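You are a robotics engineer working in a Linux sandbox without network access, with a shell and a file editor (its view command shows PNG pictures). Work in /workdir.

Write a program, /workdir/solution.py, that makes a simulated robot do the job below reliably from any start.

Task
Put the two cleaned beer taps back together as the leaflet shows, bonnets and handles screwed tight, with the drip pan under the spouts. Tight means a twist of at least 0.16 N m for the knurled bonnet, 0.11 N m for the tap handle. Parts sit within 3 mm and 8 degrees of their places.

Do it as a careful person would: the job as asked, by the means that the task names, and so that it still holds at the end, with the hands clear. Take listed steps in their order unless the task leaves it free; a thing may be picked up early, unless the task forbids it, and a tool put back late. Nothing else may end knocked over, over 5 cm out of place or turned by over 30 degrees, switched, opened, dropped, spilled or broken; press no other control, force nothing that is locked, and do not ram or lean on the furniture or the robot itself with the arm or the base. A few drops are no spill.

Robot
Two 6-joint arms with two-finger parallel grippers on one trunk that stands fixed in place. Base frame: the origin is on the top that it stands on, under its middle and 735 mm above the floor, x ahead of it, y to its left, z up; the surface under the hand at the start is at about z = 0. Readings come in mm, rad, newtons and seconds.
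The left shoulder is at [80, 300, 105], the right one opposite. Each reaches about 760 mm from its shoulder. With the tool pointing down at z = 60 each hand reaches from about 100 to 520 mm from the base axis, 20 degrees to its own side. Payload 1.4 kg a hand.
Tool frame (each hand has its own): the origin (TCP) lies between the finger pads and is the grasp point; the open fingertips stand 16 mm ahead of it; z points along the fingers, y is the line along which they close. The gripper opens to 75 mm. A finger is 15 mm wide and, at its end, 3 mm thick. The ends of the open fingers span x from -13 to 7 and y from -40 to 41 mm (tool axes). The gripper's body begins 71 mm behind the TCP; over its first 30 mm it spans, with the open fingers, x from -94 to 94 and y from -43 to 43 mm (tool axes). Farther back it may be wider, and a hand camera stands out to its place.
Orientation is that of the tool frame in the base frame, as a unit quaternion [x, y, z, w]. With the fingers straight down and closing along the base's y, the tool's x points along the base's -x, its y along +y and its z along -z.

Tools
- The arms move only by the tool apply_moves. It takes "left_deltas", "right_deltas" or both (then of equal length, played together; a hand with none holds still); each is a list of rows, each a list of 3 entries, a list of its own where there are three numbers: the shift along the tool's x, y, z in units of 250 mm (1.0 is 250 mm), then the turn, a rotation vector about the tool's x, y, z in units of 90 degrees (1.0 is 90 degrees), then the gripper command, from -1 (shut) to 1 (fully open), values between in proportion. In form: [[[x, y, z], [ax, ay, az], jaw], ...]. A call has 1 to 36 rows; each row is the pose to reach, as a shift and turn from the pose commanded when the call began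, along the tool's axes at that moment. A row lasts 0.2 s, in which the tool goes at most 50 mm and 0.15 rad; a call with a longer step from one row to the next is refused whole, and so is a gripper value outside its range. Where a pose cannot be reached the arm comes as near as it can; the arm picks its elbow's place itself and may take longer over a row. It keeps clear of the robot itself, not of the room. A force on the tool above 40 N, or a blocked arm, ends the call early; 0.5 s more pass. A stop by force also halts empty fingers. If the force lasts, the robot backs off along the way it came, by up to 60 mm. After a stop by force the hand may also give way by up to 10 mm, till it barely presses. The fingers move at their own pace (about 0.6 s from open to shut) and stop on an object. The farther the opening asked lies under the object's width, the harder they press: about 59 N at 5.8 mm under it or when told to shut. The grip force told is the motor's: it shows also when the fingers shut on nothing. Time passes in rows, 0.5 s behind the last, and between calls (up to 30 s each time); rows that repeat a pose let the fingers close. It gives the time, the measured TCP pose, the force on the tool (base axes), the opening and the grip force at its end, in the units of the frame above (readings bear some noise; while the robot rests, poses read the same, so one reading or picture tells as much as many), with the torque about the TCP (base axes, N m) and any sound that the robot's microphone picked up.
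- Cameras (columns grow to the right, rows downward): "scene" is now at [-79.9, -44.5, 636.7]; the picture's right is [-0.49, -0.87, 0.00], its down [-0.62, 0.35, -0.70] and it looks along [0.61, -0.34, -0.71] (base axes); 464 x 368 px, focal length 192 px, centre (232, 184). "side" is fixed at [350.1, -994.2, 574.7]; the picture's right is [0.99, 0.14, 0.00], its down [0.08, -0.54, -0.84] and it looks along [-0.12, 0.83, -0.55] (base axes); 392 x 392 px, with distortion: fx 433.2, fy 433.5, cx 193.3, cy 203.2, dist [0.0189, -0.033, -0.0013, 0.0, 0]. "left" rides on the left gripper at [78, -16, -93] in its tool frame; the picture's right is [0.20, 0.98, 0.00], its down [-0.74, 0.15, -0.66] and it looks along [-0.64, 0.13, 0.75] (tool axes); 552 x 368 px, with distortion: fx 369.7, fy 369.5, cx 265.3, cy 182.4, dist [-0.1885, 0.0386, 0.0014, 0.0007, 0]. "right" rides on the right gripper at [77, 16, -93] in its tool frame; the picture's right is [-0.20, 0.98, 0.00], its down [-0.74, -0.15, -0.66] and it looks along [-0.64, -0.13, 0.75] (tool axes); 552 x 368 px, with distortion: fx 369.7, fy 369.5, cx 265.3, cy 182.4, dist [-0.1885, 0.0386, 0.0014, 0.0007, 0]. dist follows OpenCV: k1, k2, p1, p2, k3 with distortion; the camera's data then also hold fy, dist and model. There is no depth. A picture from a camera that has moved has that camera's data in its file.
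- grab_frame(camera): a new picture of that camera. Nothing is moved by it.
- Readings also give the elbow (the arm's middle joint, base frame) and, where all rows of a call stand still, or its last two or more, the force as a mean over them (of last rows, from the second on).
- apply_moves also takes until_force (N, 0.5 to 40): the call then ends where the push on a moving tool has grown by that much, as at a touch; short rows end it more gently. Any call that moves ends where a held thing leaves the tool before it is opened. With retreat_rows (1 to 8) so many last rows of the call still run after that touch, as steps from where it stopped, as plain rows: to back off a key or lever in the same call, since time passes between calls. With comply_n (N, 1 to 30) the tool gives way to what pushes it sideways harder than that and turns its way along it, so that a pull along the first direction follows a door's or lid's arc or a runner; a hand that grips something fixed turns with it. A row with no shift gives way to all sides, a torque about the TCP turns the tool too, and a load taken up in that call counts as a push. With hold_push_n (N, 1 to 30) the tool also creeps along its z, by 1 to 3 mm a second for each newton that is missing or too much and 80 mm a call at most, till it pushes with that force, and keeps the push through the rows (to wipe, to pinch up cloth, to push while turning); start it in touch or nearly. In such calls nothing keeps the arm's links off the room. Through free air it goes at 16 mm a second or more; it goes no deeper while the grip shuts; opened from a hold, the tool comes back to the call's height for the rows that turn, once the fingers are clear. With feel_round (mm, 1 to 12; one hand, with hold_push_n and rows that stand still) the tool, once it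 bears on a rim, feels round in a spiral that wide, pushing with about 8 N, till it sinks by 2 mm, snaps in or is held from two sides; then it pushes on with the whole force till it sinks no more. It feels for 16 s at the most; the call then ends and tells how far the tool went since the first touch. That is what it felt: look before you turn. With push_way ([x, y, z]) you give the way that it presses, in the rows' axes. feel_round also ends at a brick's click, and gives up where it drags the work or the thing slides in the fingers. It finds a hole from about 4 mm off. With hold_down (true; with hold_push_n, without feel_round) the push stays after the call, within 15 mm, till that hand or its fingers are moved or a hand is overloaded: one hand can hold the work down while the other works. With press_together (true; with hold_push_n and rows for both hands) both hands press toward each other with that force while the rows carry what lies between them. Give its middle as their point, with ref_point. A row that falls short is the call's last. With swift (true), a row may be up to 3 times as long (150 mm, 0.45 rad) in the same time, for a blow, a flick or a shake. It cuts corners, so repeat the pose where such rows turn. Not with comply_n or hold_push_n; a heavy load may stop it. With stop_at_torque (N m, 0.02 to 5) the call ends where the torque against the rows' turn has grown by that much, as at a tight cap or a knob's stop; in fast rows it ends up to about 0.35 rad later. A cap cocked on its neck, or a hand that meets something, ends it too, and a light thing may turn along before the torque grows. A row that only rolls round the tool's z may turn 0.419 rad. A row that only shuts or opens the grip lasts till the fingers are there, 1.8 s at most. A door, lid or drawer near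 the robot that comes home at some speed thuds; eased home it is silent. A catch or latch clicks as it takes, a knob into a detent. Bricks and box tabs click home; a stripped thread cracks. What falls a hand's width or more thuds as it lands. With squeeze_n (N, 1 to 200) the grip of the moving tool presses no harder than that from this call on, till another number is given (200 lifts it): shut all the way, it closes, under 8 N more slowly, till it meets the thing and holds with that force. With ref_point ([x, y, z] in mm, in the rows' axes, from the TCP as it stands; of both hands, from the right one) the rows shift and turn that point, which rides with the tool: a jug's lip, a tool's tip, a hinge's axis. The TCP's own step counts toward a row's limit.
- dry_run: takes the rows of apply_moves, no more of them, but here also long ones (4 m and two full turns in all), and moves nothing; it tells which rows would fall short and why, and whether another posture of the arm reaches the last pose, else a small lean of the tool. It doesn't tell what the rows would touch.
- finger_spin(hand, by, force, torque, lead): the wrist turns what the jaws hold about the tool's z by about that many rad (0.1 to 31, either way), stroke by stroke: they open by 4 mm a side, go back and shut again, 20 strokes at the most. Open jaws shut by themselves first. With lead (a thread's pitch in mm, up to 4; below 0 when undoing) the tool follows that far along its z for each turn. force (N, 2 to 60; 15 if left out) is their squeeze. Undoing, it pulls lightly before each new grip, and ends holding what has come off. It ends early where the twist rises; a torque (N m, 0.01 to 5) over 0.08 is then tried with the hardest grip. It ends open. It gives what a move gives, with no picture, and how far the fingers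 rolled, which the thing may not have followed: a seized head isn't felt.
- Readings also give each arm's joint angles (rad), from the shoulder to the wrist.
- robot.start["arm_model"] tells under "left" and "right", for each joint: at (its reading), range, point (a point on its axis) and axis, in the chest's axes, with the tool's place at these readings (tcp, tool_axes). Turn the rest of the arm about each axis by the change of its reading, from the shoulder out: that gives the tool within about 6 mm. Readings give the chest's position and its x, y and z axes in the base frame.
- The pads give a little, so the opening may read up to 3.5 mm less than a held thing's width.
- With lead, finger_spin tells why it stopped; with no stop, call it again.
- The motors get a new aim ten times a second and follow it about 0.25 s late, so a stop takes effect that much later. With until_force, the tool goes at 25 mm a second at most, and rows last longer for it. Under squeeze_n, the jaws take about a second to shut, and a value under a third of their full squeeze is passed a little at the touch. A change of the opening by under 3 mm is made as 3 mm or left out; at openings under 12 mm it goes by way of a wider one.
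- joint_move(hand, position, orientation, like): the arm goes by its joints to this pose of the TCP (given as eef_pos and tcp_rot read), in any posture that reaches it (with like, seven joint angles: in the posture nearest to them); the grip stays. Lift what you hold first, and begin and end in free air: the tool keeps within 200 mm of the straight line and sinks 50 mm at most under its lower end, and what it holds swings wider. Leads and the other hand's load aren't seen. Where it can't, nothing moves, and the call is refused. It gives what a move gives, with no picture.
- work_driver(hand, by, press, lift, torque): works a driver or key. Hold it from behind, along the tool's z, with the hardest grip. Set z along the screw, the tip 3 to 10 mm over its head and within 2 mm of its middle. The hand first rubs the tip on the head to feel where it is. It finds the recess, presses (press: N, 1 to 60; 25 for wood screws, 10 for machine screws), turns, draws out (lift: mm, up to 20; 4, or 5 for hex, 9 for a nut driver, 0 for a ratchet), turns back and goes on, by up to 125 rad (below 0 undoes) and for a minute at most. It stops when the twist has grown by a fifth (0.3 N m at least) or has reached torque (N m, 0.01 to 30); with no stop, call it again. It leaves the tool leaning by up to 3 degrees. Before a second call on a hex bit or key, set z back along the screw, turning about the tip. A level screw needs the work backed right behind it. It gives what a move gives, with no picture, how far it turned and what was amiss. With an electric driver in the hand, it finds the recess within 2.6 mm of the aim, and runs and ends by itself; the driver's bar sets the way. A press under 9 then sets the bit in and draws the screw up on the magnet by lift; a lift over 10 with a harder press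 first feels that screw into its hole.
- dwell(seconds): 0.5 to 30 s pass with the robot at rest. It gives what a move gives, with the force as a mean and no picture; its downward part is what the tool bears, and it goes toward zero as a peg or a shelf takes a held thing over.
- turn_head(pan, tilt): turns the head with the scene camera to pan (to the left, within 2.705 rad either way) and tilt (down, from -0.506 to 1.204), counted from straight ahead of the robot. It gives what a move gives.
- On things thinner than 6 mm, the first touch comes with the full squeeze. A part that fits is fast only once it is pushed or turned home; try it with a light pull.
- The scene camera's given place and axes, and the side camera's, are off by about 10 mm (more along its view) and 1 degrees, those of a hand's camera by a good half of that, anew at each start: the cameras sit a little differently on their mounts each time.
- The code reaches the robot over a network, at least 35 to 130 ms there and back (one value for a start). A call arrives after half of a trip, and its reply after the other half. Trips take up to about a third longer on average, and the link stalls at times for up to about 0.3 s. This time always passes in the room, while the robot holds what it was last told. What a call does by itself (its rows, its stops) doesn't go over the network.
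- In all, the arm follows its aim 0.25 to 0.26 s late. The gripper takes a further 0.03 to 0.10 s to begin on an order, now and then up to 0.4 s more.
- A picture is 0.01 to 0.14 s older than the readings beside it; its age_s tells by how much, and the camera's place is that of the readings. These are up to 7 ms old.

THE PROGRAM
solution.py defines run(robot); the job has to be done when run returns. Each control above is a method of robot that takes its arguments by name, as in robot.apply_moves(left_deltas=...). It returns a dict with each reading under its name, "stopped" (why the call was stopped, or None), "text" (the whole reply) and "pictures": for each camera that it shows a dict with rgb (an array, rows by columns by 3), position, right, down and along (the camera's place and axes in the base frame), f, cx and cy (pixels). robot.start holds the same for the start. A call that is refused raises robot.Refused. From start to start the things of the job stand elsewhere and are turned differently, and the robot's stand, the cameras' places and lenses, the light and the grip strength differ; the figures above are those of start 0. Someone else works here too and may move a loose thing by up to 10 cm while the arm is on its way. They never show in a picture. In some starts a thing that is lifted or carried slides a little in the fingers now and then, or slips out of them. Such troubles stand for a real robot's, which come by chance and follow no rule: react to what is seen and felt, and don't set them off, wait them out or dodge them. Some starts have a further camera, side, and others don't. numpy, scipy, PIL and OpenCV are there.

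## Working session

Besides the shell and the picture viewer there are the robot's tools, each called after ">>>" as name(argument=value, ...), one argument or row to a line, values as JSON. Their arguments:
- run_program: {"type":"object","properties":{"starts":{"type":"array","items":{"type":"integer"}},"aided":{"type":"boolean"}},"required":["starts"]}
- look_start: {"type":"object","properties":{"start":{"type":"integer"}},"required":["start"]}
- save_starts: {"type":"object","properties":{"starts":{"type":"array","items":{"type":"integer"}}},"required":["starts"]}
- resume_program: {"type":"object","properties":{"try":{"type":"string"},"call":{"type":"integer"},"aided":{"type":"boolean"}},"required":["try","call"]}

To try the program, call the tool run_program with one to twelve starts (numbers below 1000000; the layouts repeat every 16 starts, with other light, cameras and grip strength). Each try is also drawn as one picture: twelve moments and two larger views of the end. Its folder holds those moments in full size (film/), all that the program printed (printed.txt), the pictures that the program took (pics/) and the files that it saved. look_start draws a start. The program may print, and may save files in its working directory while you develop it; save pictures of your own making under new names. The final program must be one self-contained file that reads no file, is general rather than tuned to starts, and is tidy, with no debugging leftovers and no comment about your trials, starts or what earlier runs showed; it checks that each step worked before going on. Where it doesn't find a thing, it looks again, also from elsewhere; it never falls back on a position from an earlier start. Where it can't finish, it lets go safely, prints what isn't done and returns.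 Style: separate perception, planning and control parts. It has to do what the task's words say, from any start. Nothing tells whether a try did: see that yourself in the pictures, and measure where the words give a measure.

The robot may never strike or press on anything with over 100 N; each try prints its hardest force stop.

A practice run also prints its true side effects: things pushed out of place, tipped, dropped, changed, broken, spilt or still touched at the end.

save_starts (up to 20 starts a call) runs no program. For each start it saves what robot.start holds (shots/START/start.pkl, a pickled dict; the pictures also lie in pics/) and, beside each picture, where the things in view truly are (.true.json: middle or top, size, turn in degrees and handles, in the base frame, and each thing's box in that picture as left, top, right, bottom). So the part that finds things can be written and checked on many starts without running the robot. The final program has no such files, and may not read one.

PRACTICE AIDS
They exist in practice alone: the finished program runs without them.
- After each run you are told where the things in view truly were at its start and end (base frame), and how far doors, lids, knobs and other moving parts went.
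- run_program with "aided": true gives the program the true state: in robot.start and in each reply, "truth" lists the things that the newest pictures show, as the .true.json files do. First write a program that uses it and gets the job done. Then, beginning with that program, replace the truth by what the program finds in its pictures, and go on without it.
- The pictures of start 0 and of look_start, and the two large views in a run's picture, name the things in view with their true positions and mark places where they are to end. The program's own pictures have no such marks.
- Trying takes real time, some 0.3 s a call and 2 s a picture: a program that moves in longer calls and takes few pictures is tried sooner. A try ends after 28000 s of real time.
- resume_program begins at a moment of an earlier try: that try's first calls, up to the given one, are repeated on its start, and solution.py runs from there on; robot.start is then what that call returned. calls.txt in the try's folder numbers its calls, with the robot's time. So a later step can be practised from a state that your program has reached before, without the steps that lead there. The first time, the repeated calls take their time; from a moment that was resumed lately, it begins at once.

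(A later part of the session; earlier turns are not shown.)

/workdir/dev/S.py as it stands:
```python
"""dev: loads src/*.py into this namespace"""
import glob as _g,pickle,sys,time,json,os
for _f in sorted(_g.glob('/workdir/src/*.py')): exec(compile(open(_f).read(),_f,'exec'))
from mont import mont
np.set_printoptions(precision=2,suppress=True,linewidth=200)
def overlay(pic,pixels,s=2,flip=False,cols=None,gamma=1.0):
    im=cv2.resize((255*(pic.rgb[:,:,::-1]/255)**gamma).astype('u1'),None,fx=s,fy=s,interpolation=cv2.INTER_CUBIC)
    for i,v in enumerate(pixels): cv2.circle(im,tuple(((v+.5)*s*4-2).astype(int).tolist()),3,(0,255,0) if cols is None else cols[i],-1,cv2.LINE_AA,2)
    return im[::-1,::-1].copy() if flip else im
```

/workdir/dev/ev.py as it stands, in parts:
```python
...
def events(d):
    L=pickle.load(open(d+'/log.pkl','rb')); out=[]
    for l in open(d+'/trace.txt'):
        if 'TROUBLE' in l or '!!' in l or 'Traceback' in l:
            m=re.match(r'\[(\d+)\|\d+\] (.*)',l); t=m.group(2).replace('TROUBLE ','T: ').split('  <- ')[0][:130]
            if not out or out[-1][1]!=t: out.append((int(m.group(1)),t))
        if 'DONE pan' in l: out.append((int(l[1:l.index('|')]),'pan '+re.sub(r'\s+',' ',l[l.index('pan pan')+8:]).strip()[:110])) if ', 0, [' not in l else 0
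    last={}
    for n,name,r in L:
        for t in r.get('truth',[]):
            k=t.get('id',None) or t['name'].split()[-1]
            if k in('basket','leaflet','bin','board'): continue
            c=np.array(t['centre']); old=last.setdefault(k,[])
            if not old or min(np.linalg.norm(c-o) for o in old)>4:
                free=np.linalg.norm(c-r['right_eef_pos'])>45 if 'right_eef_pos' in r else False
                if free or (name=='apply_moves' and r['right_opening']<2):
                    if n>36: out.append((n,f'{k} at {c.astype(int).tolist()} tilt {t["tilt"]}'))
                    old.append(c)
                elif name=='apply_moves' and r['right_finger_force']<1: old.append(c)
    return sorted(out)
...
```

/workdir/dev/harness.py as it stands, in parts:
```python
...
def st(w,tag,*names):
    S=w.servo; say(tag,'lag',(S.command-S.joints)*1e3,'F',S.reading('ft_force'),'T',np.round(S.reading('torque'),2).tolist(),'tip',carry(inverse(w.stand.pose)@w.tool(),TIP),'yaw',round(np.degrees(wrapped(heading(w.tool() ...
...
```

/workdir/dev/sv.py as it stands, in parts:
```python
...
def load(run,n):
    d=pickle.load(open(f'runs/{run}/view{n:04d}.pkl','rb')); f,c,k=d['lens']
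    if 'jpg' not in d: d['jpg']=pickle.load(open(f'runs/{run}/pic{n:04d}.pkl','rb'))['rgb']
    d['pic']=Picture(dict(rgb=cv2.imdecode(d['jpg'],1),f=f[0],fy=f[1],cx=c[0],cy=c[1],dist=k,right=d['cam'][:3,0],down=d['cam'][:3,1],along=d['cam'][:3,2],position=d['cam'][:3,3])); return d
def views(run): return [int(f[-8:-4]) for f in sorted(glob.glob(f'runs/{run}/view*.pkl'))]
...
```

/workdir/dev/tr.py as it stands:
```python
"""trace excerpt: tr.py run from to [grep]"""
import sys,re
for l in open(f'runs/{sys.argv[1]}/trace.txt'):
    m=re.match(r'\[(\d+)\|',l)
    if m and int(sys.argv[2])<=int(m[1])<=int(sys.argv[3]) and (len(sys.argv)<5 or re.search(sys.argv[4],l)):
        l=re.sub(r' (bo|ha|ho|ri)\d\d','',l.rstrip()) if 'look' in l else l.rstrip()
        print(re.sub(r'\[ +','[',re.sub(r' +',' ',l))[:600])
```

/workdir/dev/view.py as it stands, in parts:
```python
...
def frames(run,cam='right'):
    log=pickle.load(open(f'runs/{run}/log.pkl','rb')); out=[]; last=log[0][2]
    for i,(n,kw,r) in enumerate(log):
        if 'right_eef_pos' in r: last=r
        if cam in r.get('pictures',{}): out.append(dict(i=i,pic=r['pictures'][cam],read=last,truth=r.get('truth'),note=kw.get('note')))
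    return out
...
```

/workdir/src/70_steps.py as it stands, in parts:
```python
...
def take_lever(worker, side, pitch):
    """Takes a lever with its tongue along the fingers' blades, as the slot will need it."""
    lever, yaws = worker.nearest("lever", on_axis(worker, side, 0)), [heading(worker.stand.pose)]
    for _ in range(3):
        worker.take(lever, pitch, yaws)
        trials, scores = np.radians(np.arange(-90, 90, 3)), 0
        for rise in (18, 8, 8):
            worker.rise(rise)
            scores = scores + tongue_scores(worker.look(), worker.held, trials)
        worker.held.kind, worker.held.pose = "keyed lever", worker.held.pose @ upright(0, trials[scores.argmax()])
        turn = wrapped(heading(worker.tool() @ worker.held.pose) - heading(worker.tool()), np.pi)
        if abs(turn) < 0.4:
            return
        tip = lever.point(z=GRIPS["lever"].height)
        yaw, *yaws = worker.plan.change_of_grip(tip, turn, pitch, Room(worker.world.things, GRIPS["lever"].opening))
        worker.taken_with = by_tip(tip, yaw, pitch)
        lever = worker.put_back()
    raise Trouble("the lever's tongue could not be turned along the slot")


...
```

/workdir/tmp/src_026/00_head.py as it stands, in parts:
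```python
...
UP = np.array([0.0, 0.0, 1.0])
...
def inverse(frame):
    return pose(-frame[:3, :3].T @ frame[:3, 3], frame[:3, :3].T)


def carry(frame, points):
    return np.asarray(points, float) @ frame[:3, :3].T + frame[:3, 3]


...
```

>>> run_program(
  starts=[28,60,46,31,32,33,34,35,36,38,39,40],
  aided=true,
)

```text
start 28: the program ran to its end; ended at 545 s after 356 calls; force stops 0; side effects: none; picture: runs/028_start28/film.png
truly, at the start (base frame, mm): tap seal middle [280.0, -100.0, 19.0], turned -90.0 degrees; tap lever middle [355.0, -101.0, 42.0], turned -90.0 degrees; bearing ring middle [280.0, -35.0, 20.0], turned -90.0 degrees; tap seal middle [280.0, -420.0, 19.0], turned -90.0 degrees; tap lever middle [355.0, -421.0, 42.0], turned 0.0 degrees; bearing ring middle [280.0, -485.0, 20.0], turned -90.0 degrees; drip pan middle [350.0, -570.0, 18.0], turned 0.0 degrees; knurled bonnet middle [360.0, -20.0, 19.0], turned -90.0 degrees; tap handle middle [440.0, -61.0, 53.0], turned -90.0 degrees; knurled bonnet middle [360.0, -500.0, 19.0], turned -90.0 degrees; tap handle middle [440.0, -461.0, 53.0], turned -90.0 degrees; wash basket middle [355.0, 302.0, 50.0], turned 0.0 degrees; tap leaflet middle [653.0, 89.0, 133.0], turned -90.0 degrees; tap board middle [350.0, -261.0, 13.0], turned -90.0 degrees; tap stand middle [378.0, -264.0, 77.0], turned -90.0 degrees; small wooden bin middle [425.0, -790.0, 38.0], turned -90.0 degrees
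truly, at the end (base frame, mm): tap seal middle [370.0, -216.0, 133.0], turned -119.0 degrees; tap lever middle [355.0, -101.0, 42.0], turned -90.0 degrees; bearing ring middle [280.0, -35.0, 20.0], turned -90.0 degrees; tap seal middle [370.0, -312.0, 133.0], turned -63.0 degrees; tap lever middle [333.0, -394.0, 16.0], turned -119.0 degrees; bearing ring middle [280.0, -485.0, 20.0], turned -90.0 degrees; drip pan middle [329.0, -263.0, 32.0], turned 90.0 degrees; knurled bonnet middle [360.0, -20.0, 19.0], turned -90.0 degrees; tap handle middle [440.0, -61.0, 53.0], turned -90.0 degrees; knurled bonnet middle [360.0, -500.0, 19.0], turned -90.0 degrees; tap handle middle [440.0, -461.0, 53.0], turned -90.0 degrees; wash basket middle [355.0, 302.0, 50.0], turned 0.0 degrees; tap stand middle [378.0, -264.0, 77.0], turned -90.0 degrees; tap board middle [350.0, -261.0, 13.0], turned -90.0 degrees; tap leaflet middle [653.0, 89.0, 133.0], turned -90.0 degrees
Stopped because a lever was not found. Not done: lever of the right tap, lever of the left tap, ring of the right tap, ring of the left tap, bonnet of the right tap, bonnet of the left tap, handle of the right tap, handle of the left tap.
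real 658 cpu 70 calls 356

start 60: the program ran to its end; ended at 924 s after 446 calls; force stops 0; side effects: none; picture: runs/028_start60/film.png
truly, at the start (base frame, mm): tap seal middle [280.0, -101.0, 19.0], turned -90.0 degrees; tap lever middle [354.0, -101.0, 42.0], turned -90.0 degrees; bearing ring middle [280.0, -35.0, 20.0], turned -90.0 degrees; tap seal middle [280.0, -421.0, 19.0], turned -90.0 degrees; tap lever middle [354.0, -421.0, 42.0], turned 0.0 degrees; bearing ring middle [280.0, -486.0, 20.0], turned -90.0 degrees; drip pan middle [350.0, -571.0, 18.0], turned 0.0 degrees; knurled bonnet middle [360.0, -21.0, 19.0], turned -90.0 degrees; tap handle middle [440.0, -61.0, 53.0], turned -90.0 degrees; knurled bonnet middle [360.0, -501.0, 19.0], turned -90.0 degrees; tap handle middle [440.0, -461.0, 53.0], turned -90.0 degrees; wash basket middle [355.0, 302.0, 50.0], turned 0.0 degrees; tap leaflet middle [653.0, 89.0, 133.0], turned -90.0 degrees; tap board middle [350.0, -261.0, 13.0], turned -90.0 degrees; tap stand middle [376.0, -268.0, 77.0], turned -90.0 degrees; small wooden bin middle [425.0, -790.0, 38.0], turned -90.0 degrees
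truly, at the end (base frame, mm): tap seal middle [368.0, -220.0, 133.0], turned -119.0 degrees; tap lever middle [368.0, -220.0, 152.0], turned -86.0 degrees; bearing ring middle [368.0, -220.0, 146.0], turned -126.0 degrees; tap seal middle [368.0, -316.0, 133.0], turned -64.0 degrees; tap lever middle [367.0, -316.0, 152.0], turned -90.0 degrees; bearing ring middle [367.0, -316.0, 146.0], turned -52.0 degrees; drip pan middle [328.0, -268.0, 32.0], turned 90.0 degrees; knurled bonnet middle [368.0, -220.0, 147.0], turned -121.0 degrees; tap handle middle [368.0, -220.0, 218.0], turned -108.0 degrees; knurled bonnet middle [368.0, -316.0, 147.0], turned -59.0 degrees; tap handle middle [367.0, -316.0, 218.0], turned -69.0 degrees; wash basket middle [355.0, 302.0, 50.0], turned 0.0 degrees; tap stand middle [376.0, -268.0, 77.0], turned -90.0 degrees; tap board middle [350.0, -261.0, 13.0], turned -90.0 degrees; tap leaflet middle [653.0, 89.0, 133.0], turned -90.0 degrees
Both taps are put together and the drip pan is in place.
real 1212 cpu 141 calls 446

start 46: the program ran to its end; ended at 1305 s after 624 calls; force stops 0; side effects: none; picture: runs/028_start46/film.png
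truly, at the start (base frame, mm): tap lever middle [355.0, -100.0, 42.0], turned -90.0 degrees; bearing ring middle [280.0, -35.0, 20.0], turned -90.0 degrees; tap seal middle [280.0, -420.0, 19.0], turned -90.0 degrees; tap lever middle [355.0, -420.0, 42.0], turned 0.0 degrees; bearing ring middle [280.0, -485.0, 20.0], turned -90.0 degrees; drip pan middle [350.0, -570.0, 18.0], turned 0.0 degrees; knurled bonnet middle [360.0, -20.0, 19.0], turned -90.0 degrees; tap handle middle [440.0, -60.0, 53.0], turned -90.0 degrees; knurled bonnet middle [360.0, -500.0, 19.0], turned -90.0 degrees; tap handle middle [440.0, -460.0, 53.0], turned -90.0 degrees; wash basket middle [355.0, 302.0, 50.0], turned 0.0 degrees; tap leaflet middle [627.0, 73.0, 133.0], turned -89.0 degrees; small wooden bin middle [425.0, -790.0, 38.0], turned -90.0 degrees; tap board middle [350.0, -260.0, 13.0], turned -90.0 degrees; tap stand middle [380.0, -260.0, 77.0], turned -90.0 degrees
truly, at the end (base frame, mm): tap lever middle [372.0, -212.0, 152.0], turned -87.0 degrees; bearing ring middle [372.0, -212.0, 146.0], turned -124.0 degrees; tap lever middle [372.0, -308.0, 152.0], turned 90.0 degrees; bearing ring middle [372.0, -308.0, 146.0], turned -53.0 degrees; drip pan middle [332.0, -260.0, 32.0], turned 90.0 degrees; knurled bonnet middle [372.0, -212.0, 147.0], turned -122.0 degrees; tap handle middle [372.0, -212.0, 218.0], turned -106.0 degrees; knurled bonnet middle [372.0, -308.0, 147.0], turned -50.0 degrees; tap handle middle [372.0, -308.0, 218.0], turned -69.0 degrees; wash basket middle [355.0, 302.0, 50.0], turned 0.0 degrees; tap stand middle [380.0, -260.0, 77.0], turned -90.0 degrees; tap board middle [350.0, -260.0, 13.0], turned -90.0 degrees; tap leaflet middle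 [627.0, 73.0, 133.0], turned -89.0 degrees
Both taps are put together and the drip pan is in place.
real 1623 cpu 164 calls 624

start 31: the program ran to its end; ended at 935 s after 467 calls; force stops 0; side effects: none; picture: runs/028_start31/film.png
truly, at the start (base frame, mm): tap lever middle [355.0, -100.0, 42.0], turned -90.0 degrees; tap seal middle [280.0, -420.0, 19.0], turned -90.0 degrees; tap lever middle [355.0, -420.0, 42.0], turned 0.0 degrees; bearing ring middle [280.0, -485.0, 20.0], turned -90.0 degrees; drip pan middle [350.0, -570.0, 18.0], turned 0.0 degrees; knurled bonnet middle [360.0, -20.0, 19.0], turned -90.0 degrees; tap handle middle [440.0, -60.0, 53.0], turned -90.0 degrees; knurled bonnet middle [360.0, -500.0, 19.0], turned -90.0 degrees; tap handle middle [440.0, -460.0, 53.0], turned -90.0 degrees; wash basket middle [355.0, 302.0, 50.0], turned 0.0 degrees; tap leaflet middle [634.0, 125.0, 133.0], turned -90.0 degrees; tap board middle [350.0, -260.0, 13.0], turned -90.0 degrees; tap stand middle [380.0, -260.0, 77.0], turned -90.0 degrees; small wooden bin middle [425.0, -790.0, 38.0], turned -90.0 degrees
truly, at the end (base frame, mm): tap lever middle [372.0, -212.0, 152.0], turned -90.0 degrees; tap lever middle [372.0, -308.0, 152.0], turned 90.0 degrees; drip pan middle [331.0, -259.0, 32.0], turned 90.0 degrees; knurled bonnet middle [372.0, -212.0, 147.0], turned -119.0 degrees; tap handle middle [372.0, -212.0, 218.0], turned -106.0 degrees; knurled bonnet middle [372.0, -308.0, 147.0], turned -57.0 degrees; tap handle middle [372.0, -308.0, 218.0], turned -67.0 degrees; wash basket middle [355.0, 302.0, 50.0], turned 0.0 degrees; tap stand middle [380.0, -260.0, 77.0], turned -90.0 degrees; tap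 board middle [350.0, -260.0, 13.0], turned -90.0 degrees; tap leaflet middle [634.0, 125.0, 133.0], turned -90.0 degrees
Both taps are put together and the drip pan is in place.
real 1173 cpu 138 calls 467

start 32: the program ran to its end; ended at 901 s after 441 calls; force stops 0; side effects: none; picture: runs/028_start32/film.png
truly, at the start (base frame, mm): tap seal middle [280.0, -420.0, 19.0], turned -90.0 degrees; tap lever middle [355.0, -420.0, 42.0], turned 0.0 degrees; bearing ring middle [280.0, -485.0, 20.0], turned -90.0 degrees; drip pan middle [350.0, -570.0, 18.0], turned 0.0 degrees; knurled bonnet middle [360.0, -20.0, 19.0], turned -90.0 degrees; tap handle middle [440.0, -60.0, 53.0], turned -90.0 degrees; knurled bonnet middle [360.0, -500.0, 19.0], turned -90.0 degrees; tap handle middle [440.0, -460.0, 53.0], turned -90.0 degrees; wash basket middle [355.0, 302.0, 50.0], turned 0.0 degrees; tap leaflet middle [641.0, 87.0, 133.0], turned -84.0 degrees; tap board middle [350.0, -260.0, 13.0], turned -90.0 degrees; tap stand middle [380.0, -260.0, 77.0], turned -90.0 degrees; small wooden bin middle [425.0, -790.0, 38.0], turned -90.0 degrees
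truly, at the end (base frame, mm): tap lever middle [372.0, -308.0, 152.0], turned -90.0 degrees; drip pan middle [332.0, -260.0, 32.0], turned 90.0 degrees; knurled bonnet middle [372.0, -212.0, 147.0], turned -119.0 degrees; tap handle middle [372.0, -212.0, 218.0], turned -107.0 degrees; knurled bonnet middle [372.0, -308.0, 147.0], turned -48.0 degrees; tap handle middle [372.0, -308.0, 218.0], turned -67.0 degrees; wash basket middle [355.0, 302.0, 50.0], turned 0.0 degrees; tap stand middle [380.0, -260.0, 77.0], turned -90.0 degrees; tap board middle [350.0, -260.0, 13.0], turned -90.0 degrees; tap leaflet middle [641.0, 87.0, 133.0], turned -84.0 degrees
Both taps are put together and the drip pan is in place.
real 1136 cpu 142 calls 441

start 33: the program ran to its end; ended at 1158 s after 561 calls; force stops 0; side effects: none; picture: runs/028_start33/film.png
truly, at the start (base frame, mm): tap lever middle [355.0, -100.0, 42.0], turned -90.0 degrees; tap seal middle [280.0, -420.0, 19.0], turned -90.0 degrees; tap lever middle [355.0, -420.0, 42.0], turned 0.0 degrees; bearing ring middle [280.0, -485.0, 20.0], turned -90.0 degrees; drip pan middle [350.0, -570.0, 18.0], turned 0.0 degrees; knurled bonnet middle [360.0, -20.0, 19.0], turned -90.0 degrees; tap handle middle [440.0, -60.0, 53.0], turned -90.0 degrees; knurled bonnet middle [360.0, -500.0, 19.0], turned -90.0 degrees; tap handle middle [440.0, -460.0, 53.0], turned -90.0 degrees; wash basket middle [355.0, 302.0, 50.0], turned 0.0 degrees; tap leaflet middle [648.0, 58.0, 133.0], turned -88.0 degrees; tap board middle [350.0, -260.0, 13.0], turned -90.0 degrees; tap stand middle [379.0, -262.0, 77.0], turned -90.0 degrees; small wooden bin middle [425.0, -790.0, 38.0], turned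 -90.0 degrees
truly, at the end (base frame, mm): tap lever middle [371.0, -214.0, 152.0], turned -91.0 degrees; tap lever middle [370.0, -310.0, 152.0], turned -90.0 degrees; drip pan middle [331.0, -261.0, 32.0], turned 90.0 degrees; knurled bonnet middle [371.0, -214.0, 147.0], turned -119.0 degrees; tap handle middle [371.0, -214.0, 218.0], turned -106.0 degrees; knurled bonnet middle [371.0, -310.0, 147.0], turned -57.0 degrees; tap handle middle [370.0, -310.0, 218.0], turned -68.0 degrees; wash basket middle [355.0, 302.0, 50.0], turned 0.0 degrees; tap stand middle [379.0, -262.0, 77.0], turned -90.0 degrees; tap board middle [350.0, -260.0, 13.0], turned -90.0 degrees; tap leaflet middle [648.0, 58.0, 133.0], turned -88.0 degrees
Both taps are put together and the drip pan is in place.
real 1400 cpu 155 calls 561

start 34: the program ran to its end; ended at 1021 s after 498 calls; force stops 0; side effects: none; picture: runs/028_start34/film.png
truly, at the start (base frame, mm): tap seal middle [280.0, -100.0, 19.0], turned -90.0 degrees; tap lever middle [355.0, -100.0, 42.0], turned -90.0 degrees; bearing ring middle [280.0, -35.0, 20.0], turned -90.0 degrees; tap seal middle [280.0, -420.0, 19.0], turned -90.0 degrees; tap lever middle [355.0, -420.0, 42.0], turned 0.0 degrees; bearing ring middle [280.0, -485.0, 20.0], turned -90.0 degrees; drip pan middle [350.0, -570.0, 18.0], turned 0.0 degrees; knurled bonnet middle [360.0, -20.0, 19.0], turned -90.0 degrees; tap handle middle [440.0, -60.0, 53.0], turned -90.0 degrees; knurled bonnet middle [360.0, -500.0, 19.0], turned -90.0 degrees; tap handle middle [440.0, -460.0, 53.0], turned -90.0 degrees; wash basket middle [355.0, 302.0, 50.0], turned 0.0 degrees; tap board middle [350.0, -260.0, 13.0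], turned -90.0 degrees; tap stand middle [380.0, -260.0, 77.0], turned -90.0 degrees; small wooden bin middle [425.0, -790.0, 38.0], turned -90.0 degrees; tap leaflet middle [656.0, 5.0, 133.0], turned -90.0 degrees
truly, at the end (base frame, mm): tap seal middle [372.0, -212.0, 133.0], turned -117.0 degrees; tap lever middle [372.0, -212.0, 152.0], turned -90.0 degrees; bearing ring middle [372.0, -212.0, 146.0], turned -125.0 degrees; tap seal middle [372.0, -308.0, 133.0], turned -63.0 degrees; tap lever middle [372.0, -308.0, 152.0], turned -90.0 degrees; bearing ring middle [372.0, -308.0, 146.0], turned -51.0 degrees; drip pan middle [331.0, -261.0, 32.0], turned 90.0 degrees; knurled bonnet middle [372.0, -212.0, 147.0], turned -117.0 degrees; tap handle middle [372.0, -212.0, 218.0], turned -106.0 degrees; knurled bonnet middle [372.0, -308.0, 147.0], turned -58.0 degrees; tap handle middle [372.0, -308.0, 218.0], turned -68.0 degrees; wash basket middle [355.0, 302.0, 50.0], turned 0.0 degrees; tap stand middle [380.0, -260.0, 77.0], turned -90.0 degrees; tap board middle [350.0, -260.0, 13.0], turned -90.0 degrees; tap leaflet middle [656.0, 5.0, 133.0], turned -90.0 degrees
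Both taps are put together and the drip pan is in place.
real 1271 cpu 144 calls 498

start 35: the program ran to its end; ended at 918 s after 457 calls; force stops 0; side effects: none; picture: runs/028_start35/film.png
truly, at the start (base frame, mm): tap lever middle [355.0, -100.0, 42.0], turned -90.0 degrees; tap seal middle [280.0, -420.0, 19.0], turned -90.0 degrees; tap lever middle [355.0, -420.0, 42.0], turned 0.0 degrees; bearing ring middle [280.0, -485.0, 20.0], turned -90.0 degrees; drip pan middle [350.0, -570.0, 18.0], turned 0.0 degrees; knurled bonnet middle [360.0, -20.0, 19.0], turned -90.0 degrees; tap handle middle [440.0, -60.0, 53.0], turned -90.0 degrees; knurled bonnet middle [360.0, -500.0, 19.0], turned -90.0 degrees; tap handle middle [440.0, -460.0, 53.0], turned -90.0 degrees; wash basket middle [355.0, 302.0, 50.0], turned 0.0 degrees; tap board middle [350.0, -260.0, 13.0], turned -90.0 degrees; tap stand middle [380.0, -260.0, 77.0], turned -90.0 degrees; small wooden bin middle [425.0, -790.0, 38.0], turned -90.0 degrees; tap leaflet middle [656.0, -23.0, 133.0], turned -89.0 degrees
truly, at the end (base frame, mm): tap lever middle [372.0, -212.0, 152.0], turned -89.0 degrees; tap lever middle [372.0, -308.0, 152.0], turned -91.0 degrees; drip pan middle [332.0, -259.0, 32.0], turned 90.0 degrees; knurled bonnet middle [372.0, -212.0, 147.0], turned -118.0 degrees; tap handle middle [372.0, -212.0, 218.0], turned -105.0 degrees; knurled bonnet middle [372.0, -308.0, 147.0], turned -55.0 degrees; tap handle middle [372.0, -308.0, 218.0], turned -67.0 degrees; wash basket middle [355.0, 302.0, 50.0], turned 0.0 degrees; tap stand middle [380.0, -260.0, 77.0], turned -90.0 degrees; tap board middle [350.0, -260.0, 13.0], turned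 -90.0 degrees; tap leaflet middle [656.0, -23.0, 133.0], turned -89.0 degrees
Both taps are put together and the drip pan is in place.
real 1129 cpu 133 calls 457

start 36: the program ran to its end; ended at 897 s after 449 calls; force stops 0; side effects: none; picture: runs/028_start36/film.png
truly, at the start (base frame, mm): tap lever middle [355.0, -100.0, 42.0], turned -90.0 degrees; bearing ring middle [280.0, -35.0, 20.0], turned -90.0 degrees; tap seal middle [280.0, -420.0, 19.0], turned -90.0 degrees; tap lever middle [355.0, -420.0, 42.0], turned 0.0 degrees; bearing ring middle [280.0, -485.0, 20.0], turned -90.0 degrees; drip pan middle [350.0, -570.0, 18.0], turned 0.0 degrees; knurled bonnet middle [360.0, -20.0, 19.0], turned -90.0 degrees; tap handle middle [440.0, -60.0, 53.0], turned -90.0 degrees; knurled bonnet middle [360.0, -500.0, 19.0], turned -90.0 degrees; tap handle middle [440.0, -460.0, 53.0], turned -90.0 degrees; wash basket middle [355.0, 302.0, 50.0], turned 0.0 degrees; tap leaflet middle [629.0, 45.0, 133.0], turned -92.0 degrees; tap board middle [350.0, -260.0, 13.0], turned -90.0 degrees; small wooden bin middle [425.0, -790.0, 38.0], turned -90.0 degrees; tap stand middle [380.0, -260.0, 77.0], turned -90.0 degrees
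truly, at the end (base frame, mm): tap lever middle [372.0, -212.0, 152.0], turned -91.0 degrees; bearing ring middle [372.0, -213.0, 146.0], turned -117.0 degrees; tap seal middle [371.0, -308.0, 133.0], turned -64.0 degrees; tap lever middle [372.0, -308.0, 152.0], turned 90.0 degrees; bearing ring middle [372.0, -308.0, 146.0], turned -52.0 degrees; drip pan middle [331.0, -260.0, 32.0], turned 90.0 degrees; knurled bonnet middle [372.0, -212.0, 147.0], turned -122.0 degrees; tap handle middle [372.0, -212.0, 218.0], turned -106.0 degrees; knurled bonnet middle [372.0, -308.0, 147.0], turned -49.0 degrees; tap handle middle [372.0, -308.0, 218.0], turned -68.0 degrees; wash basket middle [355.0, 302.0, 50.0], turned 0.0 degrees; tap stand middle [380.0, -260.0, 77.0], turned -90.0 degrees; tap board middle [350.0, -260.0, 13.0], turned -90.0 degrees; tap leaflet middle [629.0, 45.0, 133.0], turned -92.0 degrees
Both taps are put together and the drip pan is in place.
real 1204 cpu 146 calls 449

start 38: the simulator could not run this start; take another

start 39: the program ran to its end; ended at 1237 s after 612 calls; force stops 0; side effects: none; picture: runs/028_start39/film.png
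truly, at the start (base frame, mm): tap lever middle [355.0, -100.0, 42.0], turned -90.0 degrees; bearing ring middle [280.0, -35.0, 20.0], turned -90.0 degrees; tap seal middle [280.0, -420.0, 19.0], turned -90.0 degrees; tap lever middle [355.0, -420.0, 42.0], turned 0.0 degrees; bearing ring middle [280.0, -485.0, 20.0], turned -90.0 degrees; drip pan middle [350.0, -570.0, 18.0], turned 0.0 degrees; knurled bonnet middle [360.0, -20.0, 19.0], turned -90.0 degrees; tap handle middle [440.0, -60.0, 53.0], turned -90.0 degrees; knurled bonnet middle [360.0, -500.0, 19.0], turned -90.0 degrees; tap handle middle [440.0, -460.0, 53.0], turned -90.0 degrees; wash basket middle [355.0, 302.0, 50.0], turned 0.0 degrees; tap board middle [350.0, -260.0, 13.0], turned -90.0 degrees; tap leaflet middle [636.0, 2.0, 133.0], turned -90.0 degrees; tap stand middle [380.0, -260.0, 77.0], turned -90.0 degrees; small wooden bin middle [425.0, -790.0, 38.0], turned -90.0 degrees
truly, at the end (base frame, mm): tap lever middle [373.0, -212.0, 152.0], turned -90.0 degrees; bearing ring middle [372.0, -212.0, 146.0], turned -123.0 degrees; tap lever middle [373.0, -308.0, 152.0], turned -91.0 degrees; bearing ring middle [373.0, -308.0, 146.0], turned -51.0 degrees; drip pan middle [332.0, -259.0, 32.0], turned 90.0 degrees; knurled bonnet middle [372.0, -212.0, 147.0], turned -117.0 degrees; tap handle middle [482.0, -32.0, 20.0], turned -55.0 degrees; knurled bonnet middle [372.0, -308.0, 147.0], turned -53.0 degrees; tap handle middle [373.0, -308.0, 218.0], turned -68.0 degrees; wash basket middle [355.0, 302.0, 50.0], turned 0.0 degrees; tap stand middle [380.0, -260.0, 77.0], turned -90.0 degrees; tap board middle [350.0, -260.0, 13.0], turned -90.0 degrees; tap leaflet middle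 [636.0, 2.0, 133.0], turned -90.0 degrees
Stopped because the handle is not where it should be. Not done: handle of the left tap.
real 1467 cpu 168 calls 612

start 40: the program ran to its end; ended at 452 s after 237 calls; force stops 0; side effects: none; picture: runs/028_start40/film.png
truly, at the start (base frame, mm): tap lever middle [355.0, -100.0, 42.0], turned -90.0 degrees; tap seal middle [280.0, -420.0, 19.0], turned -90.0 degrees; tap lever middle [355.0, -420.0, 42.0], turned 0.0 degrees; bearing ring middle [280.0, -485.0, 20.0], turned -90.0 degrees; drip pan middle [350.0, -570.0, 18.0], turned 0.0 degrees; knurled bonnet middle [360.0, -20.0, 19.0], turned -90.0 degrees; tap handle middle [440.0, -60.0, 53.0], turned -90.0 degrees; knurled bonnet middle [360.0, -500.0, 19.0], turned -90.0 degrees; tap handle middle [440.0, -460.0, 53.0], turned -90.0 degrees; wash basket middle [355.0, 302.0, 50.0], turned 0.0 degrees; tap leaflet middle [636.0, 128.0, 133.0], turned -90.0 degrees; tap board middle [350.0, -260.0, 13.0], turned -90.0 degrees; small wooden bin middle [425.0, -790.0, 38.0], turned -90.0 degrees; tap stand middle [380.0, -260.0, 77.0], turned -90.0 degrees
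truly, at the end (base frame, mm): tap lever middle [355.0, -100.0, 42.0], turned -90.0 degrees; tap lever middle [372.0, -308.0, 152.0], turned 91.0 degrees; bearing ring middle [280.0, -485.0, 20.0], turned -90.0 degrees; drip pan middle [332.0, -260.0, 32.0], turned 90.0 degrees; knurled bonnet middle [360.0, -20.0, 19.0], turned -90.0 degrees; tap handle middle [440.0, -60.0, 53.0], turned -90.0 degrees; knurled bonnet middle [360.0, -500.0, 19.0], turned -90.0 degrees; tap handle middle [440.0, -460.0, 53.0], turned -90.0 degrees; wash basket middle [355.0, 302.0, 50.0], turned 0.0 degrees; tap stand middle [380.0, -260.0, 77.0], turned -90.0 degrees; tap board middle [350.0, -260.0, 13.0], turned -90.0 degrees; tap leaflet middle [636.0, 128.0, 133.0], turned -90.0 degrees
Stopped because there is no room for the hand. Not done: lever of the left tap, ring of the right tap, ring of the left tap, bonnet of the right tap, bonnet of the left tap, handle of the right tap, handle of the left tap.
real 570 cpu 56 calls 237
```

```bash
cd /workdir && export PYTHONPATH=$PYTHONPATH:dev; sed -i 's/if n>36: out.append/if n>36 and not (k=="pan" and c[2]==32): out.append/' dev/ev.py; python dev/ev.py 028 2>&1 | cut -c5-1100; python dev/slid.py $(ls runs | grep ^028) 2>&1 | grep -E ",-?[4-9]\]|,-?[0-9][0-9]\]" | cut -c5-170
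```

```text
start28 [190] lever at [333, -394, 16] tilt 96; [193] T: the lever is not where it should be; [233] T: a lever was not found
start31 
start32 
start33 
start34 
start35 
start36 
start39 [354] !! apply_moves ['stopped in row 4 (right hand): the held thing left the tool; the commanded pose is now the measured one']; [354] bonnet at [354, -15, 19] tilt 0; [355] T: the arm stopped in row 4 (right hand): the held thing left the tool; the commanded pose is now the measured one; [539] T: the handle does not go in; [552] handle at [482, -32, 20] tilt 87; [557] T: the handle is not where it should be
start40 [226] T: there is no room for the hand
start46 [288] T: the lever does not go in
start60 
start28 lever 174:[0,0,0]-5 176:[5,1,11]1 178:[5,1,11]1 180:[5,1,11]-0 182:[4,-2,12]8 186:[5,-2,12]8
start31 bonnet 375:[0,0,0]-0 377:[0,-1,0]-0 379:[1,-2,4]1 381:[1,-1,5]2 385:[1,-1,4]1 388:[2,-2,5]1 391:[1,-1,4]-2 395:[1,-1,4]1 397:[1,-1,5]1 400:[1,-2,5]-1
start60 bonnet 349:[0,0,0]-0 351:[1,0,-1]0 353:[0,0,0]-0 355:[0,-1,1]1 359:[1,-1,5]2 363:[1,0,5]2 366:[1,-1,5]0 369:[1,-1,4]2 372:[1,0,5]-1
```

```bash
cd /workdir && cat dev/t.sh; echo 28; W=190 dev/t.sh 028_start28 168 193 | grep -v shake; echo 40;  W=200 dev/t.sh 028_start40 222 228; grep SURVEY runs/028_start40/trace.txt
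```

```text
#!/bin/bash
# t.sh run [from to [regex]]
python /workdir/dev/tr.py $1 ${2:-0} ${3:-99999} "${4:-.}" | grep -v ' shake' | sed -E "s/\.0([],])/\1/g" | cut -c1-${W:-260}
28
[169|322] look [340.4 -428.7 86.5] corr [-0.5 0.4 0.2 0.1 1.5 3.7] st66 le74
[170|328] glide err [0.8 0.8 -0.4 -0.4 -3.1 -0.3] F [-1. 0. -0.1]
[171|328] look [346.6 -431.3 45.8] corr [0.4 -0.6 0. -0.5 -2.6 -0.8] st67 le71
[172|331] trim 1 [-0.17, 0.31, -0.18]
[173|334] grip (0, 20) 6.7 41.0
[174|334] look [347. -429.8 45.2] corr [0. 0.4 -0.3 0.5 0.4 0.3] st65 held [1.8 1.2 25.9] [-11.1 -4.9 -56. ] 0.5 41
[175|336] slide err [0.3 -0.2 2.7 -4. -6.2 0.1] F [0. 0.2 -5.3]
[176|336] look [346.6 -429.6 60.5] corr [-0. -0. 0.1 0.4 -0.5 -0.7] st67 held [7.9 0.6 36.5] [-17.7 -3.9 -54.4] 0.66 73
[177|338] slide err [0.1 -0. 2. -0.9 -4.1 0.5] F [-0.7 -0.4 -4.5]
[178|338] look [346.7 -429.2 66.4] corr [0.2 0.4 -0.1 0.5 -0.2 0.5] st66 held [7.9 0.6 36.5] [-17.6 -4.3 -54.3] 0.65 70
[179|340] slide err [-0.1 0.2 1.1 -0.9 -4.1 0.1] F [-0.5 0.2 -4.3]
[180|340] look [347. -429.5 73.2] corr [0.2 -0.1 -0.1 -0.6 -0.3 0.1] st66 held [7.9 0.6 36.6] [-17.7 -4.2 -54.3] 0.62 71
[182|348] look [346.5 -423.9 100.6] corr [-0. -0.6 0.3 -1.1 0. -1.7] st79 held [7.9 0.6 36.6] [-17.7 -4.2 -54.3] 0.5 121
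[184|354] trim 1 [0.35, -0.75, 0.86]
[185|355] dip 2.196352011776348 at [-21.3 -156.6 17.6] F [-3.1 0.6 -0.7]
[186|355] look [347.1 -423.6 72.7] corr [-0.6 -0.5 -0.4 1.1 1.6 -3.2] st81 held [7.9 0.6 36.6] [-17.7 -4.2 -54.3] 0.5 125
[187|361] dip 16.44254383191632 at [-22.9 -156.9 31.7] F [-6.5 2.9 7.9]
[188|365] glide err [0.4 0.1 -13.3 6.4 18.5 -1. ] F [-1.1 -0.2 6.8]
[189|370] glide err [0.7 0.3 -15.9 9.1 23.7 -3.4] F [-3.5 2.3 7.9]
[190|371] grip (30,) 30.0 0.1
[190|371] let go []
[191|374] slide err [-0.3 0.3 3.6 -1.6 -3.5 -0.2] F [-2.2 0.2 -3.1]
[193|379] look [331.8 -433.9 131.4] corr [0.3 0.8 0.6 -0.4 -2. 3.2] st71 le21
[193|379] TROUBLE the lever is not where it should be <- carry_out put_lever take_lever take miss
40
[222|429] look [379.9 -306.5 155.1] corr [0.1 -0.2 0. -0.8 -0.3 0.1] st78 held [2.6 0.2 24.2] [-11.7 0.2 -56.1] 0.71 25
[223|431] grip (30,) 29.9 0.0
[223|431] let go [('lever', [372, -308, 152], 91, 0, [121, 183])]
[224|432] slide err [0.1 0. 0.4 1. 1.1 0.7] F [-6.8 -1. -5.1]
[226|433] look [346.3 -306.2 193.3] corr [0.9 -0.2 0.4 1.1 -4. -1.1] st76 le78
[226|433] inspect True lever [-8.5 -47.8 129.7] [-0.2 -0. 0.1] 0.78 71 [('lever', [372, -308, 152], 91, 0, [121, 183])]
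[226|433] DONE lever-1 lever [-8.5 -47.8 129.7] [-0.2 -0. 0.1] 0.78 [('lever', [372, -308, 152], 91, 0, [121, 183])]
[226|433] CHECKPOINT lever1 call 226
[226|433] TROUBLE there is no room for the hand <- carry_out put_lever take_lever take roomiest
[227|434] grip (65.6,) 66.0 0.0
[228|436] slide err [0.7 -0.4 1.7 -0.6 -1.6 0.7] F [-0.2 -1.3 -3.8]
[228|436] TROUBLE there is no room for the hand <- carry_out put_lever take_lever take roomiest
[35|52] SURVEY [('stand', [389, -259, 0], 0), ('bonnet', [371, -500, 0], 7), ('handle', [448, -59, 0], 6), ('handle', [450, -459, 0], 5), ('holder', [365, -420, 0], 8), ('lever', [365, -420, 20], np.int64(8)), ('seal', [290, -420, 9], 4), ('seal', [288, -100, 9], 6), ('bonnet', [368, -19, 0], 6), ('ring', [288, -35, 8], 4), ('holder', [520, -234, 0], 1), ('lever', [520, -234, 20], np.int64(1)), ('pan', [361, -570, 0], 5), ('ring', [290, -485, 9], 6)]
```

```bash
cd /workdir && grep -n CHECKPOINT runs/028_start39/trace.txt | tail -2;  W=190 dev/t.sh 028_start39 430 556 "look|glide|let go|TROU" | awk 'NR<22 || NR>68' | cut -c1-190
```

```text
421:[415|813] CHECKPOINT handle-1f call 415
424:[416|815] CHECKPOINT handle1 call 416
[431|857] look [333.1 -218.5 251.5] corr [-0.5 0.1 -0.5 -0.2 3. -0.2] st81 held [15.6 -0.3 52.2] [-21.5 0.4 -53.1] 0.81 102
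[433|858] look [366.8 -212.6 238.3] corr [0.4 -0.1 -0.1 -0.2 -0.9 -0.3] st84 le54 held [15.7 -0.3 52. ] [-21.4 0.3 -53.1] 0.81 103
[437|866] look [365.7 -213.8 232.7] corr [-0.2 0.5 -0.3 0.4 1.1 1.4] st83 le51 held [15.7 -0.2 51.9] [-21.4 0.2 -53.2] 0.82 103
[443|881] look [366.7 -214.4 233.1] corr [-0. 0.3 -0.1 0.5 0.2 0.4] st84 le53 held [15.8 -0.2 51.7] [-21.3 0.2 -53.2] 0.81 103
[445|889] glide err [0.3 -0.4 -8.1 -2.5 28.4 -3. ] F [-1.7 0.1 2.1]
[446|889] look [368.9 -214.1 227.3] corr [-0. 0.1 0.4 0.3 -1.5 0.3] st83 le57 held [15.8 -0.2 51.5] [-21.3 0.2 -53.2] 0.81 103
[447|892] glide err [0. -0.5 1.3 3.9 2.3 -2.1] F [-4. -1. -5.3]
[448|892] look [369.2 -214.3 235. ] corr [-0. -0.2 -0.2 0. 1.1 -1.1] st84 le54 held [15.9 -0.1 51.4] [-21.2 0.1 -53.2] 0.82 103
[451|897] look [366.4 -215.4 233.7] corr [-0.3 -0.2 0.4 0.3 -0.8 -0.6] st83 le57 held [15.9 -0.1 51.3] [-21.2 0.1 -53.2] 0.81 103
[453|906] glide err [0.4 -0. -9. -8.2 35.7 0. ] F [-2.4 -0.4 2.8]
[454|906] look [369.2 -214.8 227.5] corr [0.4 0. 0. -0.1 -1.1 0.2] st82 le60 held [16. -0.1 51.1] [-21.3 0.1 -53.2] 0.82 103
[455|910] glide err [-0.9 -0.1 0.3 -0.1 5. -1. ] F [-0.7 0.2 -1.9]
[456|910] look [370.2 -214.5 235.4] corr [0.1 0.1 -0.6 0. 1.8 0.1] st84 le52 held [16. -0. 51.] [-21.2 0.1 -53.2] 0.82 103
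[461|921] look [366.8 -215.3 231.2] corr [0.3 -0.3 0.1 -0.1 -1. -0.9] st83 le55 held [16.1 -0. 50.9] [-21.2 0.1 -53.2] 0.83 103
[464|927] look [367.7 -214.4 231.4] corr [-0.2 -0.3 -0.3 -0.7 1.6 -0.6] st83 le50 held [16.1 0. 50.8] [-21.2 0.1 -53.2] 0.82 103
[466|934] glide err [-0.6 -0.2 -8.7 -9.8 29.2 2.6] F [-0.5 0.2 4. ]
[467|934] look [370.1 -213.5 227.3] corr [-0.1 0.1 0.5 0.5 -1.4 0.2] st82 le47 held [16.1 0. 50.7] [-21.2 0.1 -53.2] 0.81 104
[468|938] glide err [-1.7 -0.3 -1.4 -5.7 13.6 -0.7] F [-2.6 -0.9 -4.3]
[469|938] look [371.4 -213.6 237.2] corr [0.1 0.4 -0. 0.5 0. 0.9] st85 le48 held [16.2 0. 50.6] [-21.2 0.1 -53.2] 0.81 104
[473|946] look [367.3 -215.3 233.3] corr [-0.4 -0.1 -0.5 -0.8 2.8 -0.2] st83 le53 held [16.2 0.1 50.5] [-21.1 0.1 -53.3] 0.82 104
[478|958] look [367.2 -215.2 233.5] corr [0.2 0.2 0.2 0.1 -1.6 1.1] st83 le53 held [16.2 0.1 50.4] [-21.1 0.1 -53.3] 0.82 105
```

```bash
cd /workdir && export PYTHONPATH=$PYTHONPATH:dev; cat dev/sv.py; python dev/sv.py 028_start39 3 0.8 431,433,443 all
```

```text
"""show saved views: sv.py run cols scale idx[,idx..] [crop x0,y0,x1,y1 in flipped px] [plain]"""
from S import *
import glob
def load(run,n):
    d=pickle.load(open(f'runs/{run}/view{n:04d}.pkl','rb')); f,c,k=d['lens']
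    if 'jpg' not in d: d['jpg']=pickle.load(open(f'runs/{run}/pic{n:04d}.pkl','rb'))['rgb']
    d['pic']=Picture(dict(rgb=cv2.imdecode(d['jpg'],1),f=f[0],fy=f[1],cx=c[0],cy=c[1],dist=k,right=d['cam'][:3,0],down=d['cam'][:3,1],along=d['cam'][:3,2],position=d['cam'][:3,3])); return d
def views(run): return [int(f[-8:-4]) for f in sorted(glob.glob(f'runs/{run}/view*.pkl'))]
def show(run,n,s,crop=None,plain=False):
    d=load(run,n); pic=d['pic']; cov=silhouette(pic,d['mount'],finger_hulls(d['opening']),1); th=list(d['things'])
    if d['held']: th.append((d['held'][0],d['cam']@inverse(d['mount'])@d['held'][1]))
    o=outline_of(pic,d['cam'],th,cov,spacing=5); im=overlay(pic,[] if plain else o.pixels,s,True,[(255,0,255) if d['held'] and k==len(th)-1 else (0,255,0) for k in o.owners],.75)
    if crop=='tip':
        u=pic.size-1-pic.project(d['mount'],np.array([0,0,18.])); crop=[u[0]-90,u[1]-70,u[0]+90,u[1]+80]
    if crop=='tall':
        u=pic.size-1-pic.project(d['mount'],np.array([0,0,18.])); crop=[u[0]-90,68,u[0]+90,368]
    if crop: c=(np.array(crop)*s).astype(int); im=im[max(c[1],0):c[3],max(c[0],0):c[2]].copy()
    cv2.putText(im,str(n),(5,22),0,.8,(0,255,255),2); return im
if __name__=='__main__':
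    run=sys.argv[1]; V=views(run); idx=eval('['+sys.argv[4]+']'); idx=[V[i] if i<0 else i for i in idx]; crop=sys.argv[5] if len(sys.argv)>5 else 'all'
    mont([show(run,n,float(sys.argv[3]),None if crop=='all' else crop if crop in('tip','tall') else eval(crop),len(sys.argv)>6) for n in idx],int(sys.argv[2]),1)
```

View /workdir/tmp/m.png

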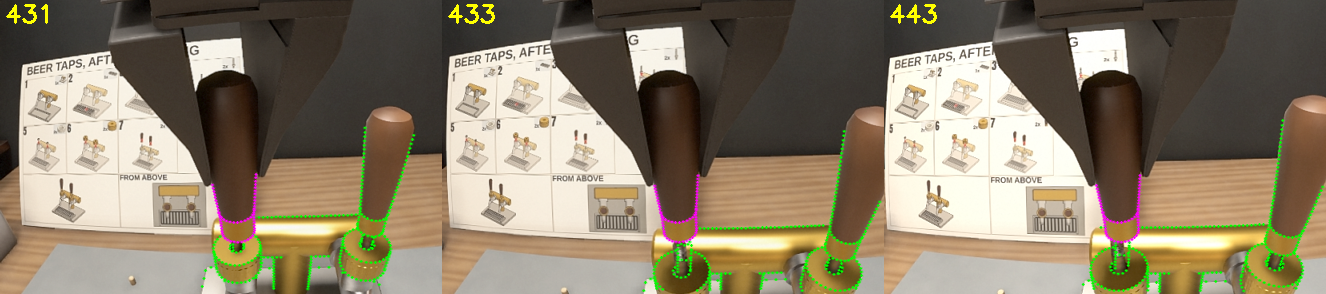

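```bash
cd /workdir && export PYTHONPATH=$PYTHONPATH:dev; python dev/sv.py 028_start39 5 2.6 431,433,443,446,454 "[250,255,345,368]"; cat > dev/tv.py <<'E'
"""truth vs belief for held part and lever, in the stand frame: tv.py run from to"""
from sv import *
CZ={'pan':9,'seal':2,'ring':3,'bonnet':10,'handle':43.5,'lever':13.1,'keyed lever':13.1}
run=sys.argv[1]; L={n:r for n,name,r in pickle.load(open(f'runs/{run}/log.pkl','rb'))}
for n in views(run):
    if int(sys.argv[2])<=n<=int(sys.argv[3]):
        d=pickle.load(open(f'runs/{run}/view{n:04d}.pkl','rb')); S=inverse(d['things'][0][1]); T=L[n].get('truth',[]); st=[t for t in T if t['name']=='tap stand']
        if not st or not d['held']: continue
        o=np.array(st[0]['centre'])*[1,1,0]+[0,0,9]; H=d['cam']@inverse(d['mount'])@d['held'][1]; s=f'{n}'
        for k,f in [(d['held'][0],H)]+[t for t in d['things'] if t[0]=='lever' and np.linalg.norm((t[1]-H)[:2,3])<15]:
            f=S@f; c=carry(f,UP*CZ[k]); ts=[t for t in T if t['name'].split()[-1]==k.split()[-1]]
            s+=f' | {k} {c.round(1).tolist()} lean {np.degrees(f[:2,2]).round(1).tolist()}'
            if ts: t=min(ts,key=lambda t:np.linalg.norm(t['centre']-o-c)); s+=f" true {(t['centre']-o).tolist()} {t['tilt']} yaw {t['yaw']}"
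        print(s.replace('.0,',',').replace('.0]',']'))
E
python dev/tv.py 028_start39 431 475; W=150 dev/t.sh 028_start39 416 431 "look|grip"
```

```text
431 | handle [-42.6, 40.5, 240.5] lean [-0.8, -0.4] true [-42, 41, 241] 1 yaw -106.0
433 | handle [-8.4, 46.5, 227.8] lean [0.2, -0.1] true [-7, 47, 228] 0 yaw -106.0 | lever [-7.9, 46.9, 142.6] lean [1.7, -4.1] true [-8, 48, 143] 0 yaw -90.0
437 | handle [-10, 45.2, 222.3] lean [-1.1, -0.2] true [-9, 45, 223] 1 yaw -106.0 | lever [-7.8, 46.8, 142.6] lean [1.9, -4.7] true [-8, 48, 143] 0 yaw -90.0
443 | handle [-9.1, 44.2, 222.6] lean [-1.4, 0] true [-8, 45, 223] 1 yaw -106.0 | lever [-7.8, 46.8, 142.6] lean [2, -4.7] true [-8, 48, 143] 0 yaw -90.0
446 | handle [-6.8, 44.7, 217.1] lean [-1.9, -0.3] true [-6, 45, 217] 2 yaw -106.0 | lever [-7.8, 46.8, 142.6] lean [1.8, -4.8] true [-7, 48, 143] 1 yaw -90.0
448 | handle [-6.9, 44.1, 224.9] lean [-0.3, 0.1] true [-6, 45, 225] 0 yaw -106.0 | lever [-7.8, 46.8, 142.6] lean [1.9, -4.8] true [-8, 48, 143] 0 yaw -90.0
451 | handle [-9.2, 43.4, 222.2] lean [-1.1, -0.3] true [-8, 44, 222] 1 yaw -106.0 | lever [-7.9, 46.7, 142.6] lean [1.5, -5.1] true [-8, 48, 143] 0 yaw -90.0
454 | handle [-7.2, 44.2, 217.6] lean [-2.2, -0.5] true [-6, 45, 217] 2 yaw -106.0 | lever [-7.9, 46.7, 142.6] lean [1.4, -4.9] true [-7, 48, 143] 2 yaw -90.0
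456 | handle [-6.5, 44.1, 225.7] lean [-0.5, -0.1] true [-5, 45, 225] 0 yaw -106.0 | lever [-8, 46.7, 142.6] lean [1, -4.9] true [-8, 48, 143] 0 yaw -90.0
461 | handle [-9.6, 43.4, 221.7] lean [-0.7, -0.2] true [-8, 44, 221] 1 yaw -106.0 | lever [-7.9, 46.8, 142.6] lean [1.6, -4.5] true [-8, 48, 143] 0 yaw -90.0
464 | handle [-8.9, 44.4, 221.5] lean [-0.9, -0.5] true [-7, 45, 221] 1 yaw -106.0 | lever [-7.9, 46.8, 142.6] lean [1.5, -4.5] true [-8, 48, 143] 0 yaw -90.0
467 | handle [-6.3, 45.1, 217.7] lean [-2, -0.7] true [-5, 45, 217] 2 yaw -106.0 | lever [-7.9, 46.8, 142.6] lean [1.5, -4.5] true [-7, 48, 143] 2 yaw -90.0
469 | handle [-5.5, 44.8, 227.4] lean [-0.9, -0.3] true [-4, 45, 227] 1 yaw -106.0 | lever [-7.9, 46.8, 142.6] lean [1.5, -4.5] true [-8, 48, 143] 0 yaw -90.0
473 | handle [-9.5, 43.2, 223.9] lean [-1.5, -0.3] true [-8, 44, 223] 1 yaw -106.0 | lever [-8, 46.9, 142.6] lean [1.3, -4.3] true [-8, 48, 143] 0 yaw -90.0
[418|827] look [400.3 -84. 143.7] corr [-0.1 0.6 -0.3 -0.7 0. 2. ] st77
[420|828] look [433.2 -63.7 108.3] corr [0.4 -0. 0.6 0.7 -2. -0.3]
[422|836] look [434.9 -61.7 59.8] corr [0.7 -1. 1. 0.2 -2.1 -2.6] st74
[426|847] grip (0, 24) 23.0 21.9
[427|847] look [434.6 -59.5 54. ] corr [-0.4 0.8 -0.1 0.4 0.2 2. ] st76 held [15.4 -0.4 52.6] [-21.5 0.5 -53.1] 0.76 102
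[429|849] look [433.1 -60.7 69.1] corr [0. -0.4 -0.2 -0.7 0.5 -0.6] st77 held [15.4 -0.4 52.5] [-21.5 0.4 -53.1] 0.78 102
[431|857] look [333.1 -218.5 251.5] corr [-0.5 0.1 -0.5 -0.2 3. -0.2] st81 held [15.6 -0.3 52.2] [-21.5 0.4 -53.1] 0.81 102
```

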